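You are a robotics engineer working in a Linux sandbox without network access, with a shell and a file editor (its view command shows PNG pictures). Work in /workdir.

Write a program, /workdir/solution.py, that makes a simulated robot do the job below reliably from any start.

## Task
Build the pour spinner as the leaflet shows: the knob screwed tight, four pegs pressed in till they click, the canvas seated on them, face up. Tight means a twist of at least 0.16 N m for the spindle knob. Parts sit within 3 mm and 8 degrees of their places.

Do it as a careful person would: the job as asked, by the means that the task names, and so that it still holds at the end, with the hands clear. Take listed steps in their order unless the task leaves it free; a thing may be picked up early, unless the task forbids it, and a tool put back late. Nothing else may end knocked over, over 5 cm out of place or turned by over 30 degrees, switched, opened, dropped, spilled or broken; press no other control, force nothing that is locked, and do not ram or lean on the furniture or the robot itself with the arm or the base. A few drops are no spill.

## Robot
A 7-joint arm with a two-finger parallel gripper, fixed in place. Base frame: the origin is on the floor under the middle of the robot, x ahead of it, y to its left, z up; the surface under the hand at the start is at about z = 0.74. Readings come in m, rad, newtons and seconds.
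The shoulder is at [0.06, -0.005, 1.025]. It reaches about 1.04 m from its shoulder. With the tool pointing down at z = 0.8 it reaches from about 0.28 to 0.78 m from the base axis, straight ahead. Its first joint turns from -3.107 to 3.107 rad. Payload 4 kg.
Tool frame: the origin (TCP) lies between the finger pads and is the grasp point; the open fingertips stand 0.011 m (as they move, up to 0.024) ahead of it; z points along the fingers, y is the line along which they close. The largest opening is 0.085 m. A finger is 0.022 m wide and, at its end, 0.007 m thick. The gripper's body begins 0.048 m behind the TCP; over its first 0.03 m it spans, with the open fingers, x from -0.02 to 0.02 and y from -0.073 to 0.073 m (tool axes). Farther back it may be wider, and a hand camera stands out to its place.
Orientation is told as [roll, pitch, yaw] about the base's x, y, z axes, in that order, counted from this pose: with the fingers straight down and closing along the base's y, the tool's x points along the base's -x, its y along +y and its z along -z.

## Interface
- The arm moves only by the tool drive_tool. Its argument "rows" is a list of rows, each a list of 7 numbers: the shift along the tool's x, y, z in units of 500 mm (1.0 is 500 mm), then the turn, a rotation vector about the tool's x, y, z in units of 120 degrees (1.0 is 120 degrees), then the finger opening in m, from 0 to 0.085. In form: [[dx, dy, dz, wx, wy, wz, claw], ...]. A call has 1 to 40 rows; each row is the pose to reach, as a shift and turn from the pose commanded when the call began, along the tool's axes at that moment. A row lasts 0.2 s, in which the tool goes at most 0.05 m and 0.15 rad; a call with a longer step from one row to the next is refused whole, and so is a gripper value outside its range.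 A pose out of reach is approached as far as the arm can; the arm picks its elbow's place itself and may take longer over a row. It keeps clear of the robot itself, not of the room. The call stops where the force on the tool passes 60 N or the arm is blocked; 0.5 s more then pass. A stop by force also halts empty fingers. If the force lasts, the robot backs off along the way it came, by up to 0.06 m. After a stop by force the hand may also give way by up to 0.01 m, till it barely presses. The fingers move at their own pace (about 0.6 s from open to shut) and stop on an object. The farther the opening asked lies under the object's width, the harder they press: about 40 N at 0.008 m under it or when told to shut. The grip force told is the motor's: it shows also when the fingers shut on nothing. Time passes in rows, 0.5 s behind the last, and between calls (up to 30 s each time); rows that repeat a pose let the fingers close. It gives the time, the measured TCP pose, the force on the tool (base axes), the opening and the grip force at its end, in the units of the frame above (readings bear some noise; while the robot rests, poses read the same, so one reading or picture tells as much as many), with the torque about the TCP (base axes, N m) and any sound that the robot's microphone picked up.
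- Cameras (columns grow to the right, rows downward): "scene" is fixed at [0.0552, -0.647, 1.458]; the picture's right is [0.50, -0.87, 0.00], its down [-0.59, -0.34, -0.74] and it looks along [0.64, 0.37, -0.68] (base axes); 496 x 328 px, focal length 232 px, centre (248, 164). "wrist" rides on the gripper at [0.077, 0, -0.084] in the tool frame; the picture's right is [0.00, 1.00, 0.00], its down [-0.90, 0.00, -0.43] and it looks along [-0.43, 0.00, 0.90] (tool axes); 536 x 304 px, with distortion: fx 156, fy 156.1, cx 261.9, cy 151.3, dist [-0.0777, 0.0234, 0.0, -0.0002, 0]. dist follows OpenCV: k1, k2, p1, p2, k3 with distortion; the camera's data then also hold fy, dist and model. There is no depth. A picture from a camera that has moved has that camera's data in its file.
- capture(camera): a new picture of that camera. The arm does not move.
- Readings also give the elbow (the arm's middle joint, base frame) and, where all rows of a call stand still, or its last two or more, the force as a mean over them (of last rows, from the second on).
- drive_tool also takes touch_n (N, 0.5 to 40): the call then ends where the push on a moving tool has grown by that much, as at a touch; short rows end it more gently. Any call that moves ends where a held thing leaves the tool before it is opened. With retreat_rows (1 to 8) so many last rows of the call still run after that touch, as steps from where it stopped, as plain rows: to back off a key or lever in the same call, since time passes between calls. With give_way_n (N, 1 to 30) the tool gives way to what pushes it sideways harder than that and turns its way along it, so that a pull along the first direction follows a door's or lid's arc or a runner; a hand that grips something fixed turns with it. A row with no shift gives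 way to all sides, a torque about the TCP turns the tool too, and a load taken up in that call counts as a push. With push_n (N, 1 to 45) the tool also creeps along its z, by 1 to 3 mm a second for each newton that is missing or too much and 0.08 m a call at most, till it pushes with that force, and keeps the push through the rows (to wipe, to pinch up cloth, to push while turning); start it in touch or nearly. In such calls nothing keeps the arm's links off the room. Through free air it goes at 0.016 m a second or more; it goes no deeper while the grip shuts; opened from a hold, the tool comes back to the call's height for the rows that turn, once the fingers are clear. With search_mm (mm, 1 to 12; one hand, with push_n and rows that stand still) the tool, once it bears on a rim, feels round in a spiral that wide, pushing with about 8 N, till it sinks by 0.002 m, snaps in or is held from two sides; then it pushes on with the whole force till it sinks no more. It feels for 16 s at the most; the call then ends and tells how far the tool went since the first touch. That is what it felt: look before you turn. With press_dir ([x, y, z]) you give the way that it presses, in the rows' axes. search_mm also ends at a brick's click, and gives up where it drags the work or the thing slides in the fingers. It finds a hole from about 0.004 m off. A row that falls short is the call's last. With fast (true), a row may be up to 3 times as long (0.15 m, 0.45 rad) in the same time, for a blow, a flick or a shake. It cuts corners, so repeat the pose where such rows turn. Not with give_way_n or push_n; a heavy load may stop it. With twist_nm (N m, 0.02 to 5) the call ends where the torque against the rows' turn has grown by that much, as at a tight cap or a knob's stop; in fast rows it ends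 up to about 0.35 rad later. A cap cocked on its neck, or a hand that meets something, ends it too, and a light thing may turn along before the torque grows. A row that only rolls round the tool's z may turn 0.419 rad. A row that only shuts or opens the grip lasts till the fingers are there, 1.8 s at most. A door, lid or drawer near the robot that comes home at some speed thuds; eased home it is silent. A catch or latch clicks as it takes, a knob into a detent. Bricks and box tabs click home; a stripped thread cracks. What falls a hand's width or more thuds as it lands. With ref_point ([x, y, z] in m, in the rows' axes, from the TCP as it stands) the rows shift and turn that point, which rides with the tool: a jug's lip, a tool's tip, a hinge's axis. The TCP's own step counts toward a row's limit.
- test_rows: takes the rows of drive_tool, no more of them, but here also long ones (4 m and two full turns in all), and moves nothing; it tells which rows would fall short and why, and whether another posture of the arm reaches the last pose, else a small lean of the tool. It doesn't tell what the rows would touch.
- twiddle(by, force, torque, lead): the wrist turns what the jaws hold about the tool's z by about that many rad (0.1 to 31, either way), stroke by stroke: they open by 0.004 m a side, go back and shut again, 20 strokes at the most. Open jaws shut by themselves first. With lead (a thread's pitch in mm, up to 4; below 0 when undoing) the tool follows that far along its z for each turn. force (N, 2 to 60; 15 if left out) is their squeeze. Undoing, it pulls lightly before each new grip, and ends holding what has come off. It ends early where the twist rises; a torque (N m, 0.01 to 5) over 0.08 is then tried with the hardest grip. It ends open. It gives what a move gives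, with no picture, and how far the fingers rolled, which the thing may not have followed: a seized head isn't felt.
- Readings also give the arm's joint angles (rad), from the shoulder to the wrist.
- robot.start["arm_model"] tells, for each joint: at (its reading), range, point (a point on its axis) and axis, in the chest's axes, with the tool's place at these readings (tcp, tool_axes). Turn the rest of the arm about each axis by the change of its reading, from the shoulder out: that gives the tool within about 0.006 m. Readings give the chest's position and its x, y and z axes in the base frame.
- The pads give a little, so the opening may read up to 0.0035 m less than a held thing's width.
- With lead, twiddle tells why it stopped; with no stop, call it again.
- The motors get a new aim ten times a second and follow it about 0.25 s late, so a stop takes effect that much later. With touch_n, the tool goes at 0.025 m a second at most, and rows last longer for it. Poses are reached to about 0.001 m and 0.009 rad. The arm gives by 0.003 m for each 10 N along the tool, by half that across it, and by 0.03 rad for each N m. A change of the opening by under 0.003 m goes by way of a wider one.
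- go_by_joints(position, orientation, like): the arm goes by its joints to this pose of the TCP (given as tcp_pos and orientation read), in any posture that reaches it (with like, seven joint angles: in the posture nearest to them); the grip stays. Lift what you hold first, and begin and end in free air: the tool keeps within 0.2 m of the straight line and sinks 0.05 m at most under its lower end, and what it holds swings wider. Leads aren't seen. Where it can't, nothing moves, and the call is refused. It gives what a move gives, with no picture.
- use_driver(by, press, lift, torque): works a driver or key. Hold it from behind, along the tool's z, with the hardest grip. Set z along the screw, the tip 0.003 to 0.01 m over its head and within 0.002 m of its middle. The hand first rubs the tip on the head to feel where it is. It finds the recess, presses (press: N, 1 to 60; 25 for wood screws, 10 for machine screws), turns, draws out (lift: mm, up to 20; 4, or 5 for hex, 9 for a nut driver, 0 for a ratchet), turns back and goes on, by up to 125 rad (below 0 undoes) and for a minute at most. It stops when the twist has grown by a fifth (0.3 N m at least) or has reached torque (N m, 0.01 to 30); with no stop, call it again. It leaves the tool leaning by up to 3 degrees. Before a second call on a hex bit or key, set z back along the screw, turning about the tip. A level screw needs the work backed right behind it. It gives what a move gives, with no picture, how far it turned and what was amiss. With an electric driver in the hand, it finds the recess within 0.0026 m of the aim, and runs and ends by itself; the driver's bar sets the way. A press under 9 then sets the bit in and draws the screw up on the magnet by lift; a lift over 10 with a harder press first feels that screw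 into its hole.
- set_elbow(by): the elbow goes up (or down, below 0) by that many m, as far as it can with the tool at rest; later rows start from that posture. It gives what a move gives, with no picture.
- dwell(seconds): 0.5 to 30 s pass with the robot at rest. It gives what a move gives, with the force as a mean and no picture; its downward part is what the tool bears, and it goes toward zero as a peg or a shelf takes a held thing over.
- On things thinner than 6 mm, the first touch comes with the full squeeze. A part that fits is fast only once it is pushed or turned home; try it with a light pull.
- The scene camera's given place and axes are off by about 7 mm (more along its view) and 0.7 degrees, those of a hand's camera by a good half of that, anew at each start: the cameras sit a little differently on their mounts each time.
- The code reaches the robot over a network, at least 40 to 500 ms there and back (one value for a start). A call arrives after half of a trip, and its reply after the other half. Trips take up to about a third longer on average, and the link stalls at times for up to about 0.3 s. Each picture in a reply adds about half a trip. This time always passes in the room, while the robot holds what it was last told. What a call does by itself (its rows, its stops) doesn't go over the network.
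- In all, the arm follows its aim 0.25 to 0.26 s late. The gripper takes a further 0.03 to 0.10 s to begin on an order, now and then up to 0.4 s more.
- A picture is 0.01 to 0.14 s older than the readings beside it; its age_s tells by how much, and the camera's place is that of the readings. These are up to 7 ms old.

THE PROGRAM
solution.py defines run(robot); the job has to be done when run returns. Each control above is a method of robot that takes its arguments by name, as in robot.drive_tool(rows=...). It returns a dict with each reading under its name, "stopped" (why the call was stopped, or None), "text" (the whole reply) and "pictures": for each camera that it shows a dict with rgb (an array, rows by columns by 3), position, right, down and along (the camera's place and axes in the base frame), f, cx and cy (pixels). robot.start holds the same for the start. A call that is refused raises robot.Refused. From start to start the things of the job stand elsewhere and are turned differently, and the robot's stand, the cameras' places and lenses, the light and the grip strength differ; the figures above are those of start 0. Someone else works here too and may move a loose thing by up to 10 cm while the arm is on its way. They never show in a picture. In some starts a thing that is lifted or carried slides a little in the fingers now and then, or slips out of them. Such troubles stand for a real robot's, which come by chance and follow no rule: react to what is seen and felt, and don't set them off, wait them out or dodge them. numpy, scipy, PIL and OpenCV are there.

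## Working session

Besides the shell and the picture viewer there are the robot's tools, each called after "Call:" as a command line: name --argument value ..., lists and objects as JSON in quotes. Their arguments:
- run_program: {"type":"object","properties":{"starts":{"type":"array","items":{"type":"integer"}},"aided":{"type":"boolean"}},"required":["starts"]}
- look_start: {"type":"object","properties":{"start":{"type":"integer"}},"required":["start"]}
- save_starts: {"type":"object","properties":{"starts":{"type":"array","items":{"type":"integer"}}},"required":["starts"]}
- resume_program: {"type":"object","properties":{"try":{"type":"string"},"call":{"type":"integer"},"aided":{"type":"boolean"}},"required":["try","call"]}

Start 0 reads:
time_s: 0.0
tcp_pos: [0.4507, -0.0907, 1.0657]
orientation: [0.0, 0.0, 0.0]
ft_force: [0.9, 0.1, 0.0]
moment: [0.01, 0.02, -0.01]
grip_width: 0.0851
gripper_force: 0.1
joint angles: [0.063, 0.223, 0.375, 1.552, -0.082, 1.382, -2.822]
elbow: [0.1576, -0.0016, 1.4351]
chest position: [-0.0, -0.0001, 1.0247]
chest axes: [[1.0, -0.0002, 0.0], [0.0002, 1.0, 0.0], [0.0, 0.0, 1.0]]
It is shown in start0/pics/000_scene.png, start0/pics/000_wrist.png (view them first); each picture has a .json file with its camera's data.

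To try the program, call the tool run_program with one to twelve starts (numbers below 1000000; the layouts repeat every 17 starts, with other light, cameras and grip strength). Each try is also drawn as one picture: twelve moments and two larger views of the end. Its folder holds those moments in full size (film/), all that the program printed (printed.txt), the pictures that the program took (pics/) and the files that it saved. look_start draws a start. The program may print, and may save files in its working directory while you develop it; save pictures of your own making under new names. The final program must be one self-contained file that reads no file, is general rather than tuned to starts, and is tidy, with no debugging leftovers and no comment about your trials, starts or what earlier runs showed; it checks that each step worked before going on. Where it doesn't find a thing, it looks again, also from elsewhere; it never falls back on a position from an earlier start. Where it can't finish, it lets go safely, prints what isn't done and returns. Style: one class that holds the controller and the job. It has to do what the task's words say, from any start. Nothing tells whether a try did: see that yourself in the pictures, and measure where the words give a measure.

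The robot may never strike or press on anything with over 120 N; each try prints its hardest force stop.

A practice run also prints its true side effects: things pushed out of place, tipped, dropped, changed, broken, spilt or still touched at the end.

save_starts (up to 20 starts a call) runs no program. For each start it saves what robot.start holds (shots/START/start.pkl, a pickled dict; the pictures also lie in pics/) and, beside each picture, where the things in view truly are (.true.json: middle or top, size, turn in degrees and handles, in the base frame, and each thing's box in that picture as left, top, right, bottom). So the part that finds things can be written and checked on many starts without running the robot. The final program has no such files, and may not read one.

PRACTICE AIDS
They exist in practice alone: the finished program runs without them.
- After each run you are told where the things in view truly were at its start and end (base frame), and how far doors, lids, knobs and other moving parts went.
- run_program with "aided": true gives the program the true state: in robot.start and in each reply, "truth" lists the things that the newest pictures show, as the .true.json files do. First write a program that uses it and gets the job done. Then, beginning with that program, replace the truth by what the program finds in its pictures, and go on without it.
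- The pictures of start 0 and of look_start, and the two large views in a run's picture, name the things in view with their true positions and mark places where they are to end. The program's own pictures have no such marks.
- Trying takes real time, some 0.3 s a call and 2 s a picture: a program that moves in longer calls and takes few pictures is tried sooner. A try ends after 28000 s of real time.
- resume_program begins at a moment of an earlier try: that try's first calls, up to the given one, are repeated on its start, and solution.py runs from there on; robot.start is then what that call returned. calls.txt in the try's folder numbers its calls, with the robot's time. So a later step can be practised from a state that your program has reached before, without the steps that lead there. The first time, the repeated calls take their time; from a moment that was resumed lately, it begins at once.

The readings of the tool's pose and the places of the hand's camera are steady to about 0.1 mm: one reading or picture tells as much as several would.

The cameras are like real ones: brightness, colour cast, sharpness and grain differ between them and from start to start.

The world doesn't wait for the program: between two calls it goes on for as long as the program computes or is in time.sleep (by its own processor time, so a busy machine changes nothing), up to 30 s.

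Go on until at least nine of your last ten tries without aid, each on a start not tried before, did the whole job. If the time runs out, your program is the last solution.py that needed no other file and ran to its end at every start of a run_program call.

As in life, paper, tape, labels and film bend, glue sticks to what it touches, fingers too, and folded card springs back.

```bash
cd /workdir; ls -laR . | head -50; cat start0/pics/*.json
```

```text
.:
total 16
drwxr-xr-x  4 agent agent 4096 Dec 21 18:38 .
drwxr-xr-x 22 root  root  4096 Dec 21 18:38 ..
drwxr-xr-x  2 agent agent 4096 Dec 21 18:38 pics
drwxr-xr-x  3 agent agent 4096 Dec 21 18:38 start0

./pics:
total 8
drwxr-xr-x 2 agent agent 4096 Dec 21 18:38 .
drwxr-xr-x 4 agent agent 4096 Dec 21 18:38 ..

./start0:
total 12
drwxr-xr-x 3 agent agent 4096 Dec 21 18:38 .
drwxr-xr-x 4 agent agent 4096 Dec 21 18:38 ..
drwxr-xr-x 2 agent agent 4096 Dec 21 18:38 pics

./start0/pics:
total 480
drwxr-xr-x 2 agent agent   4096 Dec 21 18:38 .
drwxr-xr-x 3 agent agent   4096 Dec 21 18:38 ..
-rw-r--r-- 1 agent agent    197 Jan  1  1970 000_scene.json
-rw-r--r-- 1 agent agent 249569 Jan  1  1970 000_scene.png
-rw-r--r-- 1 agent agent    269 Jan  1  1970 000_wrist.json
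-rw-r--r-- 1 agent agent 223508 Jan  1  1970 000_wrist.png
{"position": [0.0552, -0.647, 1.458], "right": [0.5008, -0.8655, 0.0], "down": [-0.5868, -0.3395, -0.7351], "along": [0.6363, 0.3682, -0.6779], "f": 231.9, "cx": 248.0, "cy": 164.0, "age_s": 0.055}{"position": [0.3739, -0.0901, 1.151], "right": [0.001, 1.0, -0.0], "down": [0.9031, -0.0009, 0.4296], "along": [0.4296, -0.0004, -0.9031], "f": 156.0, "cx": 261.9, "cy": 151.3, "fy": 156.1, "dist": [-0.0777, 0.0234, 0.0, -0.0002, 0], "model": "radial", "age_s": 0.021}
```

View /workdir/start0/pics/000_scene.png

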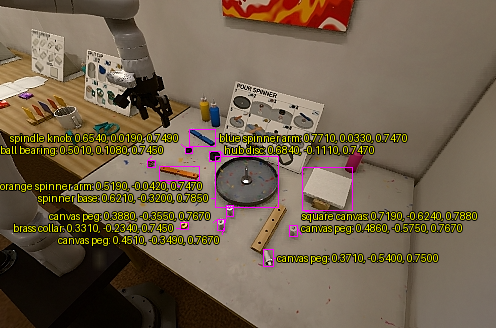

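View /workdir/start0/pics/000_wrist.png

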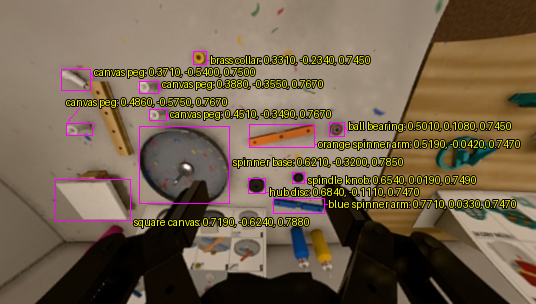

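Call:
save_starts --starts '[0,1,2,3,4,5,6,7,8,9,10,11,12,13,14,15,16]'

```text
shots/0: start.pkl, pics/000_scene.true.json, pics/000_wrist.true.json
shots/1: start.pkl, pics/000_scene.true.json, pics/000_wrist.true.json
shots/2: start.pkl, pics/000_scene.true.json, pics/000_wrist.true.json
shots/3: start.pkl, pics/000_scene.true.json, pics/000_wrist.true.json
shots/4: start.pkl, pics/000_scene.true.json, pics/000_wrist.true.json
shots/5: start.pkl, pics/000_scene.true.json, pics/000_wrist.true.json
shots/6: start.pkl, pics/000_scene.true.json, pics/000_wrist.true.json
shots/7: start.pkl, pics/000_scene.true.json, pics/000_wrist.true.json
shots/8: start.pkl, pics/000_scene.true.json, pics/000_wrist.true.json
shots/9: start.pkl, pics/000_scene.true.json, pics/000_wrist.true.json
shots/10: start.pkl, pics/000_scene.true.json, pics/000_wrist.true.json
shots/11: start.pkl, pics/000_scene.true.json, pics/000_wrist.true.json
shots/12: start.pkl, pics/000_scene.true.json, pics/000_wrist.true.json
shots/13: start.pkl, pics/000_scene.true.json, pics/000_wrist.true.json
shots/14: start.pkl, pics/000_scene.true.json, pics/000_wrist.true.json
shots/15: start.pkl, pics/000_scene.true.json, pics/000_wrist.true.json
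shots/16: start.pkl, pics/000_scene.true.json, pics/000_wrist.true.json
```

```bash
cd /workdir; ls -R shots | head -30; cat shots/0/pics/*scene*.true.json; nproc; free -g; python3 -c "import cv2,scipy,numpy;print(cv2.__version__,scipy.__version__,numpy.__version__)"; python3 --version; pip list 2>/dev/null
```

```text
shots:
0
1
10
11
12
13
14
15
16
2
3
4
5
6
7
8
9

shots/0:
pics
start.pkl

shots/0/pics:
000_scene.json
000_scene.png
000_scene.true.json
000_wrist.json
000_wrist.png
000_wrist.true.json
{"time_s": 0.0, "things": [{"name": "ball bearing", "centre": [0.501, 0.108, 0.745], "size": [0.035, 0.033, 0.011], "yaw": -154.0, "tilt": 0, "foot_top_z": [0.74, 0.751], "box": [147, 160, 155, 167]}, {"name": "hub disc", "centre": [0.684, -0.111, 0.747], "size": [0.052, 0.049, 0.014], "yaw": -69.0, "tilt": 0, "foot_top_z": [0.74, 0.754], "box": [209, 151, 220, 161]}, {"name": "brass collar", "centre": [0.331, -0.234, 0.745], "size": [0.026, 0.025, 0.01], "yaw": 91.0, "tilt": 0, "foot_top_z": [0.74, 0.75], "box": [180, 222, 188, 229]}, {"name": "blue spinner arm", "centre": [0.771, 0.033, 0.747], "size": [0.176, 0.022, 0.014], "yaw": -102.0, "tilt": 0, "foot_top_z": [0.74, 0.754], "box": [189, 129, 215, 146]}, {"name": "orange spinner arm", "centre": [0.519, -0.042, 0.747], "size": [0.176, 0.022, 0.014], "yaw": 103.0, "tilt": 0, "foot_top_z": [0.74, 0.754], "box": [159, 166, 199, 180]}, {"name": "square canvas", "centre": [0.719, -0.624, 0.788], "size": [0.15, 0.15, 0.016], "yaw": -89.0, "tilt": 0, "foot_top_z": [0.78, 0.796], "box": [302, 167, 352, 210]}, {"name": "canvas peg", "centre": [0.486, -0.575, 0.767], "size": [0.024, 0.024, 0.055], "yaw": -162.0, "tilt": 0, "foot_top_z": [0.74, 0.795], "box": [289, 225, 297, 236]}, {"name": "canvas peg", "centre": [0.371, -0.54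, 0.75], "size": [0.024, 0.024, 0.055], "yaw": 111.0, "tilt": 83, "foot_top_z": [0.732, 0.768], "box": [263, 249, 273, 266]}, {"name": "canvas peg", "centre": [0.388, -0.355, 0.767], "size": [0.024, 0.024, 0.055], "yaw": 135.0, "tilt": 0, "foot_top_z": [0.74, 0.795], "box": [217, 219, 224, 230]}, {"name": "canvas peg", "centre": [0.451, -0.349, 0.767], "size": [0.024, 0.024, 0.055], "yaw": -141.0, "tilt": 0, "foot_top_z": [0.74, 0.795], "box": [226, 205, 233, 216]}, {"name": "spindle knob", "centre": [0.654, 0.019, 0.749], "size": [0.034, 0.032, 0.018], "yaw": 99.0, "tilt": 0, "foot_top_z": [0.74, 0.757], "box": [185, 147, 192, 153]}, {"name": "spinner base", "centre": [0.621, -0.32, 0.785], "size": [0.26, 0.26, 0.09], "yaw": -90.0, "tilt": 0, "foot_top_z": [0.74, 0.83], "box": [215, 156, 278, 207]}]}2
               total        used        free      shared  buff/cache   available
Mem:               3           0           3           0           0           3
Swap:              0           0           0
4.12.0 1.16.1 2.3.5
Python 3.13.15
```

```bash
cd /workdir; python3 -c "
import pickle,numpy as np
d=pickle.load(open('shots/0/start.pkl','rb'))
for k,v in d.items():
    if k=='pictures':
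        for c,p in v.items(): print(c,{a:(b.shape if a=='rgb' else b) for a,b in p.items()})
    else: print(k,':',v)
"
mkdir -p v; python3 -c "
import cv2
for n in ['scene','wrist']:
    im=cv2.imread(f'shots/0/pics/000_{n}.png'); cv2.imwrite(f'v/{n}.png',cv2.resize(im,None,fx=3,fy=3,interpolation=cv2.INTER_CUBIC))
"
```

```text
stopped : None
text : time_s: 0.0
tcp_pos: [0.4507, -0.0907, 1.0657]
orientation: [0.0, 0.0, 0.0]
ft_force: [0.9, 0.1, 0.0]
moment: [0.01, 0.02, -0.01]
grip_width: 0.0851
gripper_force: 0.1
joint angles: [0.063, 0.223, 0.375, 1.552, -0.082, 1.382, -2.822]
elbow: [0.1576, -0.0016, 1.4351]
chest position: [-0.0, -0.0001, 1.0247]
chest axes: [[1.0, -0.0002, 0.0], [0.0002, 1.0, 0.0], [0.0, 0.0, 1.0]]
time_s : 0.0
tcp_pos : [0.4507, -0.0907, 1.0657]
orientation : [0.0, 0.0, 0.0]
ft_force : [0.9, 0.1, 0.0]
moment : [0.01, 0.02, -0.01]
grip_width : 0.0851
gripper_force : 0.1
joint angles : [0.063, 0.223, 0.375, 1.552, -0.082, 1.382, -2.822]
elbow : [0.1576, -0.0016, 1.4351]
chest position : [-0.0, -0.0001, 1.0247]
chest axes : [[1.0, -0.0002, 0.0], [0.0002, 1.0, 0.0], [0.0, 0.0, 1.0]]
scene {'position': array([ 0.0552, -0.647 ,  1.458 ]), 'right': array([ 0.5008, -0.8655,  0.    ]), 'down': array([-0.5868, -0.3395, -0.7351]), 'along': array([ 0.6363,  0.3682, -0.6779]), 'f': 231.9, 'cx': 248.0, 'cy': 164.0, 'age_s': 0.055, 'rgb': (328, 496, 3)}
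wrist {'position': array([ 0.3739, -0.0901,  1.151 ]), 'right': array([ 0.001,  1.   , -0.   ]), 'down': array([ 9.031e-01, -9.000e-04,  4.296e-01]), 'along': array([ 4.296e-01, -4.000e-04, -9.031e-01]), 'f': 156.0, 'cx': 261.9, 'cy': 151.3, 'fy': 156.1, 'dist': array([-0.0777,  0.0234,  0.    , -0.0002,  0.    ]), 'model': 'radial', 'age_s': 0.021, 'rgb': (304, 536, 3)}
arm_model : {'at': [0.06248, 0.22323, 0.37577, 1.55195, -0.08273, 1.3823, -2.82167], 'range': [[-3.05433, 3.05433], [-2.19911, 2.19911], [-3.05433, 3.05433], [0.03491, 2.53073], [-3.05433, 3.05433], [-2.04204, 2.04204], [-3.05433, 3.05433]], 'point': [[0.06, 0.0, -0.1284], [0.0603, -0.0054, 0.0], [0.1072, -0.0088, 0.2052], [0.1556, 0.0002, 0.4098], [0.3518, -0.0582, 0.3702], [0.4506, -0.0908, 0.3504], [0.4507, -0.0907, 0.1829]], 'axis': [[0.0, 0.0, 1.0], [-0.0625, 0.998, 0.0], [-0.2209, -0.0138, -0.9752], [0.2991, 0.9508, -0.0812], [-0.9323, 0.3093, 0.1875], [0.3149, 0.9491, 0.0], [0.0, 0.0, 1.0]], 'slides': [False, False, False, False, False, False, False], 'tcp': [0.4507, -0.0907, 0.0409], 'tool_axes': [[-1.0, 0.0004, 0.0], [0.0004, 1.0, 0.0], [0.0, 0.0, -1.0]]}
```

View /workdir/v/scene.png

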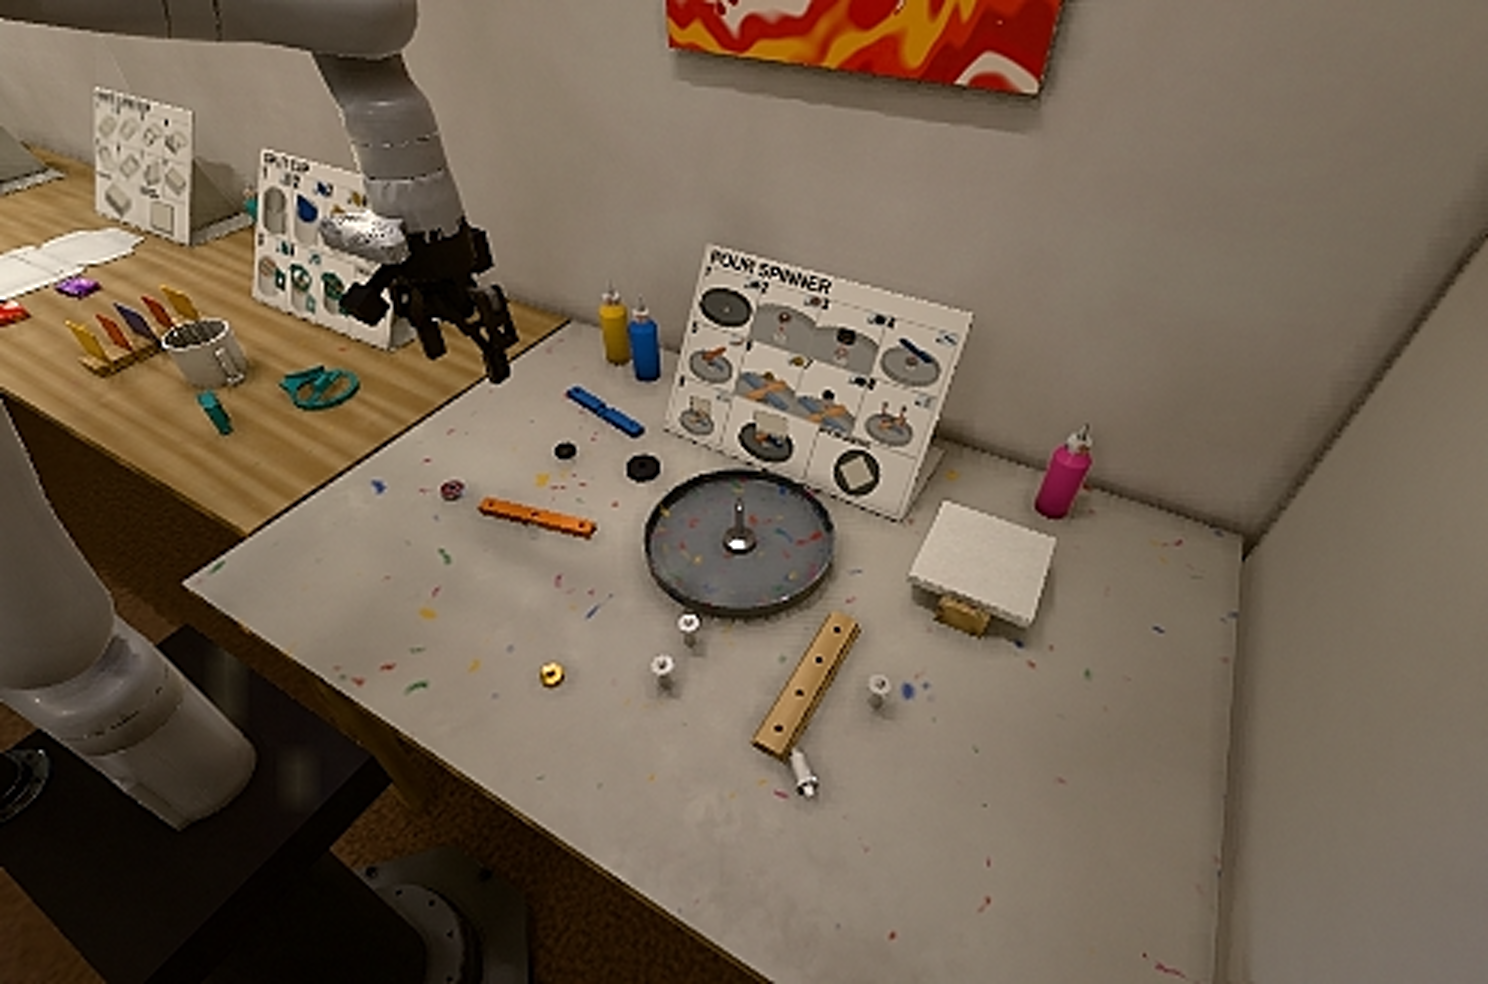

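View /workdir/v/wrist.png

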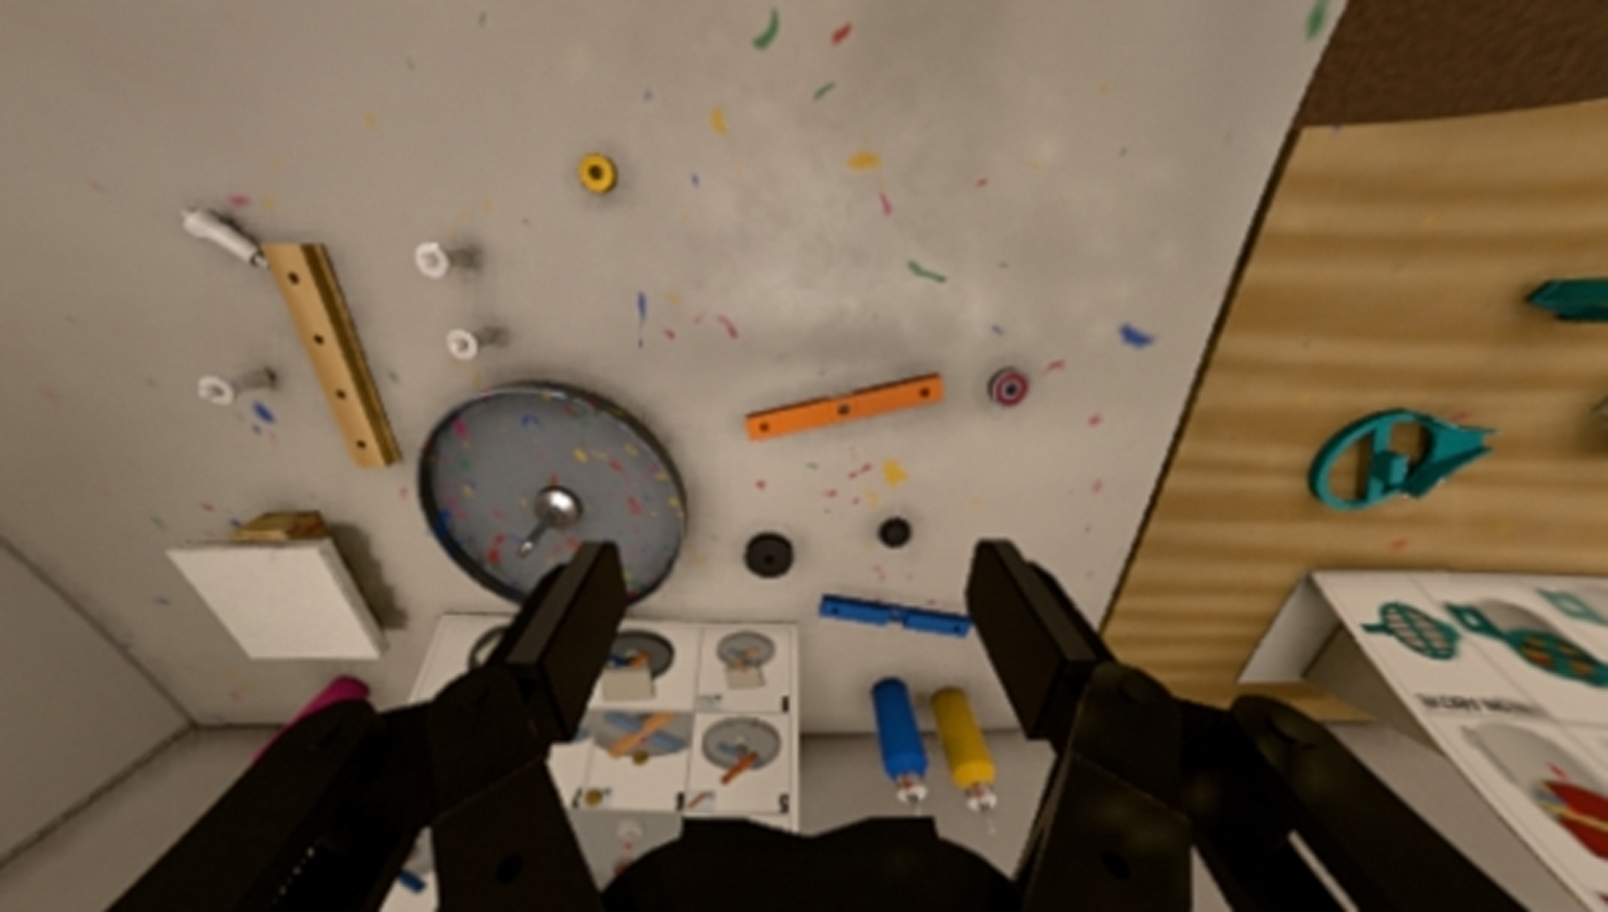

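```bash
cd /workdir; python3 -c "
import cv2,numpy as np,json
for n in ['scene','wrist']:
  for part,rng in enumerate([range(0,9),range(9,17)]):
    ims=[]
    for s in rng:
        im=cv2.imread(f'shots/{s}/pics/000_{n}.png'); cv2.putText(im,str(s),(5,20),0,0.7,(0,255,0),2); ims.append(im)
    print([i.shape for i in ims])
    H=max(i.shape[0] for i in ims);W=max(i.shape[1] for i in ims)
    ims=[cv2.copyMakeBorder(i,0,H-i.shape[0],0,W-i.shape[1],0) for i in ims]
    while len(ims)<9: ims.append(ims[0]*0)
    cv2.imwrite(f'v/{n}{part}.png',np.vstack([np.hstack(ims[i*3:i*3+3]) for i in range(3)]))
for s in range(17):
    t={}
    print('start',s)
    L=json.load(open(f'shots/{s}/pics/000_scene.true.json'))['things']
    print('  ',' | '.join(f\"{x['name'].split()[0][:4]}{x['name'].split()[-1][:3]} {x['centre']} y{x['yaw']:.0f} t{x['tilt']}\" for x in L))
"
```

```text
[(328, 496, 3), (328, 496, 3), (328, 496, 3), (328, 496, 3), (328, 496, 3), (328, 496, 3), (328, 496, 3), (328, 496, 3), (328, 496, 3)]
[(328, 496, 3), (328, 496, 3), (328, 496, 3), (328, 496, 3), (328, 496, 3), (328, 496, 3), (328, 496, 3), (328, 496, 3)]
[(304, 536, 3), (304, 536, 3), (304, 536, 3), (304, 536, 3), (304, 536, 3), (304, 536, 3), (304, 536, 3), (304, 536, 3), (304, 536, 3)]
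[(304, 536, 3), (304, 536, 3), (304, 536, 3), (304, 536, 3), (304, 536, 3), (304, 536, 3), (304, 536, 3), (304, 536, 3)]
start 0
   ballbea [0.501, 0.108, 0.745] y-154 t0 | hubdis [0.684, -0.111, 0.747] y-69 t0 | brascol [0.331, -0.234, 0.745] y91 t0 | bluearm [0.771, 0.033, 0.747] y-102 t0 | oranarm [0.519, -0.042, 0.747] y103 t0 | squacan [0.719, -0.624, 0.788] y-89 t0 | canvpeg [0.486, -0.575, 0.767] y-162 t0 | canvpeg [0.371, -0.54, 0.75] y111 t83 | canvpeg [0.388, -0.355, 0.767] y135 t0 | canvpeg [0.451, -0.349, 0.767] y-141 t0 | spinkno [0.654, 0.019, 0.749] y99 t0 | spinbas [0.621, -0.32, 0.785] y-90 t0
start 1
   ballbea [0.474, -0.147, 0.745] y-57 t0 | hubdis [0.348, -0.086, 0.747] y93 t0 | brascol [0.657, -0.133, 0.745] y-20 t0 | bluearm [0.611, -0.191, 0.747] y-1 t0 | oranarm [0.641, -0.011, 0.747] y80 t0 | squacan [0.672, -0.743, 0.788] y-97 t0 | canvpeg [0.393, -0.524, 0.767] y2 t0 | canvpeg [0.696, -0.623, 0.767] y-118 t0 | canvpeg [0.338, -0.574, 0.767] y-3 t0 | canvpeg [0.362, -0.431, 0.767] y-117 t0 | spinkno [0.717, -0.037, 0.749] y9 t0 | spinbas [0.621, -0.37, 0.785] y-90 t0
start 2
   ballbea [0.65, -0.036, 0.745] y-69 t0 | hubdis [0.49, -0.119, 0.747] y169 t0 | brascol [0.774, -0.036, 0.745] y-5 t0 | bluearm [0.626, -0.121, 0.747] y24 t0 | oranarm [0.709, 0.178, 0.747] y-119 t0 | squacan [0.596, -0.685, 0.788] y-103 t0 | canvpeg [0.715, -0.558, 0.767] y-69 t0 | canvpeg [0.438, -0.473, 0.767] y22 t0 | canvpeg [0.431, -0.289, 0.767] y-28 t0 | canvpeg [0.479, -0.553, 0.767] y-116 t0 | spinkno [0.5, -0.032, 0.749] y26 t0 | spourin [0.622, 0.513, 0.753] y-65 t0
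start 3
   ballbea [0.738, 0.09, 0.745] y-31 t0 | hubdis [0.659, 0.054, 0.747] y-111 t0 | brascol [0.497, -0.188, 0.745] y148 t0 | bluearm [0.511, -0.061, 0.747] y-47 t0 | oranarm [0.68, -0.151, 0.747] y-150 t0 | squacan [0.694, -0.736, 0.788] y-88 t0 | canvpeg [0.443, -0.493, 0.767] y-70 t0 | canvpeg [0.433, -0.444, 0.767] y71 t0 | canvpeg [0.42, -0.569, 0.767] y69 t0 | canvpeg [0.721, -0.62, 0.767] y159 t0 | spinkno [0.662, -0.054, 0.749] y-112 t0 | spinbas [0.621, -0.37, 0.785] y-90 t0 | pegrac [0.606, -0.56, 0.748] y-90 t0
start 4
   ballbea [0.84, 0.095, 0.745] y-86 t0 | hubdis [0.653, -0.128, 0.747] y-88 t0 | brascol [0.575, 0.015, 0.745] y-152 t0 | bluearm [0.612, -0.048, 0.747] y169 t0 | oranarm [0.426, -0.119, 0.747] y63 t0 | squacan [0.636, -0.603, 0.788] y-94 t0 | canvpeg [0.422, -0.517, 0.767] y179 t0 | canvpeg [0.399, -0.288, 0.767] y-52 t0 | canvpeg [0.365, -0.414, 0.767] y-97 t0 | canvpeg [0.598, -0.483, 0.767] y-55 t0 | spinkno [0.744, 0.07, 0.749] y11 t0 | spinbas [0.621, -0.32, 0.785] y-90 t0
start 5
   ballbea [0.593, 0.428, 0.745] y144 t0 | hubdis [0.685, 0.263, 0.747] y-155 t0 | brascol [0.367, 0.07, 0.745] y21 t0 | bluearm [0.62, 0.119, 0.747] y-7 t0 | oranarm [0.5, 0.288, 0.747] y14 t0 | squacan [0.743, -0.432, 0.788] y-76 t0 | canvpeg [0.649, -0.251, 0.75] y151 t83 | canvpeg [0.55, -0.372, 0.767] y-34 t0 | canvpeg [0.761, -0.242, 0.767] y-59 t0 | canvpeg [0.425, -0.102, 0.767] y-39 t0 | spinkno [0.425, 0.128, 0.749] y-161 t0 | pegrac [0.6, -0.3, 0.748] y-86 t0 | spinbas [0.621, -0.07, 0.785] y-90 t0 | canvres [0.743, -0.432, 0.76] y-76 t0 | pourlea [0.895, -0.06, 0.873] y-91 t0
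start 6
   hubdis [0.769, 0.061, 0.747] y-68 t0 | brascol [0.76, -0.15, 0.745] y5 t0 | bluearm [0.653, -0.069, 0.747] y70 t0 | oranarm [0.41, -0.253, 0.747] y142 t0 | squacan [0.61, -0.654, 0.788] y-89 t0 | canvpeg [0.571, -0.493, 0.767] y-89 t0 | canvpeg [0.49, -0.402, 0.767] y-164 t0 | canvpeg [0.465, -0.504, 0.767] y69 t0 | canvpeg [0.674, -0.482, 0.75] y26 t83 | spinkno [0.566, -0.003, 0.749] y25 t0 | spinbas [0.671, -0.32, 0.785] y-90 t0
start 7
   ballbea [0.891, 0.057, 0.745] y-1 t0 | hubdis [0.443, 0.219, 0.747] y-23 t0 | brascol [0.539, 0.002, 0.745] y11 t0 | bluearm [0.344, 0.123, 0.747] y-107 t0 | oranarm [0.552, 0.092, 0.747] y-27 t0 | squacan [0.639, -0.495, 0.788] y-74 t0 | canvpeg [0.42, -0.295, 0.767] y78 t0 | canvpeg [0.438, -0.196, 0.767] y-10 t0 | canvpeg [0.428, -0.241, 0.767] y1 t0 | canvpeg [0.377, -0.249, 0.767] y109 t0 | spinkno [0.63, 0.293, 0.749] y32 t0 | spinbas [0.621, -0.17, 0.785] y-90 t0 | pegrac [0.606, -0.36, 0.748] y-90 t0 | pourlea [0.87, -0.276, 0.873] y-91 t0
start 8
   ballbea [0.427, -0.212, 0.745] y37 t0 | hubdis [0.712, 0.097, 0.747] y175 t0 | brascol [0.629, 0.062, 0.745] y-35 t0 | bluearm [0.498, 0.085, 0.747] y-23 t0 | oranarm [0.463, -0.056, 0.747] y-38 t0 | squacan [0.636, -0.703, 0.788] y-86 t0 | canvpeg [0.449, -0.486, 0.767] y-115 t0 | canvpeg [0.545, -0.582, 0.767] y103 t0 | canvpeg [0.369, -0.288, 0.767] y-104 t0 | canvpeg [0.746, -0.499, 0.767] y-133 t0 | spinkno [0.712, -0.003, 0.749] y-10 t0 | bluebot [0.906, 0.04, 0.819] y-90 t0
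start 9
   ballbea [0.394, -0.194, 0.745] y-40 t0 | hubdis [0.571, 0.075, 0.747] y-136 t0 | brascol [0.704, -0.04, 0.745] y85 t0 | bluearm [0.587, -0.095, 0.747] y-3 t0 | oranarm [0.385, 0.007, 0.747] y81 t0 | squacan [0.598, -0.578, 0.788] y-79 t0 | canvpeg [0.408, -0.544, 0.767] y-18 t0 | canvpeg [0.448, -0.193, 0.767] y86 t0 | canvpeg [0.353, -0.39, 0.767] y64 t0 | canvpeg [0.729, -0.528, 0.767] y-147 t0 | spinkno [0.593, -0.003, 0.749] y165 t0
start 10
   ballbea [0.475, 0.1, 0.745] y141 t0 | hubdis [0.583, 0.268, 0.747] y-112 t0 | brascol [0.44, 0.292, 0.745] y116 t0 | bluearm [0.652, 0.144, 0.747] y-8 t0 | oranarm [0.728, 0.219, 0.747] y-167 t0 | squacan [0.564, -0.44, 0.788] y-72 t0 | canvpeg [0.747, -0.264, 0.767] y-42 t0 | canvpeg [0.824, -0.313, 0.767] y143 t0 | canvpeg [0.694, -0.319, 0.767] y169 t0 | canvpeg [0.454, -0.199, 0.767] y131 t0 | spinkno [0.47, 0.186, 0.749] y72 t0 | pegrac [0.606, -0.26, 0.748] y-90 t0 | canvres [0.564, -0.44, 0.76] y-72 t0 | spinbas [0.621, -0.07, 0.785] y-90 t0
start 11
   ballbea [0.492, -0.127, 0.745] y-37 t0 | hubdis [0.616, -0.041, 0.747] y-166 t0 | brascol [0.487, -0.012, 0.745] y155 t0 | bluearm [0.653, -0.176, 0.747] y25 t0 | oranarm [0.533, 0.074, 0.747] y149 t0 | squacan [0.601, -0.71, 0.788] y-119 t0 | canvpeg [0.339, -0.487, 0.767] y-76 t0 | canvpeg [0.405, -0.452, 0.767] y-2 t0 | canvpeg [0.418, -0.306, 0.767] y-122 t0 | canvpeg [0.738, -0.603, 0.767] y-153 t0 | spinkno [0.381, -0.249, 0.749] y63 t0
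start 12
   ballbea [0.756, -0.001, 0.745] y88 t0 | hubdis [0.715, -0.086, 0.747] y-143 t0 | brascol [0.6, -0.135, 0.745] y56 t0 | bluearm [0.428, -0.157, 0.747] y71 t0 | oranarm [0.602, 0.016, 0.747] y-116 t0 | squacan [0.781, -0.654, 0.788] y-100 t0 | canvpeg [0.485, -0.355, 0.767] y164 t0 | canvpeg [0.463, -0.289, 0.767] y-70 t0 | canvpeg [0.434, -0.484, 0.767] y26 t0 | canvpeg [0.722, -0.538, 0.774] y-92 t0 | spinkno [0.672, 0.188, 0.749] y-172 t0
start 13
   ballbea [0.511, 0.199, 0.745] y-115 t0 | hubdis [0.627, 0.242, 0.747] y-168 t0 | brascol [0.356, 0.031, 0.745] y11 t0 | bluearm [0.399, -0.072, 0.747] y40 t0 | oranarm [0.602, 0.003, 0.747] y43 t0 | squacan [0.685, -0.598, 0.788] y-84 t0 | canvpeg [0.485, -0.41, 0.767] y-102 t0 | canvpeg [0.635, -0.386, 0.767] y58 t0 | canvpeg [0.67, -0.397, 0.75] y-86 t83 | canvpeg [0.451, -0.236, 0.767] y-29 t0 | spinkno [0.749, 0.003, 0.749] y178 t0
start 14
   ballbea [0.717, -0.108, 0.745] y-166 t0 | hubdis [0.616, 0.045, 0.747] y96 t0 | brascol [0.723, -0.021, 0.745] y-58 t0 | bluearm [0.449, 0.089, 0.747] y40 t0 | oranarm [0.565, -0.05, 0.747] y-25 t0 | squacan [0.608, -0.698, 0.788] y-116 t0 | canvpeg [0.454, -0.384, 0.767] y139 t0 | canvpeg [0.696, -0.547, 0.75] y170 t83 | canvpeg [0.485, -0.561, 0.767] y-150 t0 | canvpeg [0.818, -0.571, 0.767] y-133 t0 | spinkno [0.635, -0.149, 0.749] y-69 t0 | spinbas [0.621, -0.32, 0.785] y-90 t0 | bluebot [0.906, 0.04, 0.819] y-90 t0
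start 15
   ballbea [0.622, -0.1, 0.745] y-10 t0 | hubdis [0.435, -0.188, 0.747] y127 t0 | brascol [0.622, 0.007, 0.745] y12 t0 | bluearm [0.735, 0.153, 0.747] y-35 t0 | oranarm [0.495, 0.138, 0.747] y3 t0 | squacan [0.589, -0.654, 0.788] y-72 t0 | canvpeg [0.374, -0.378, 0.767] y-96 t0 | canvpeg [0.74, -0.537, 0.767] y-92 t0 | canvpeg [0.456, -0.361, 0.767] y177 t0 | canvpeg [0.676, -0.527, 0.767] y85 t0 | spinkno [0.393, -0.053, 0.749] y-83 t0
start 16
   ballbea [0.689, 0.08, 0.745] y143 t0 | hubdis [0.769, -0.018, 0.747] y65 t0 | brascol [0.547, 0.107, 0.745] y163 t0 | bluearm [0.406, 0.018, 0.747] y-144 t0 | oranarm [0.79, 0.272, 0.747] y174 t0 | squacan [0.716, -0.541, 0.788] y-107 t0 | canvpeg [0.429, -0.427, 0.767] y-124 t0 | canvpeg [0.393, -0.295, 0.767] y-152 t0 | canvpeg [0.503, -0.167, 0.767] y156 t0 | canvpeg [0.485, -0.281, 0.767] y-166 t0 | spinkno [0.553, 0.022, 0.749] y-95 t0 | spinbas [0.671, -0.22, 0.785] y-90 t0
```

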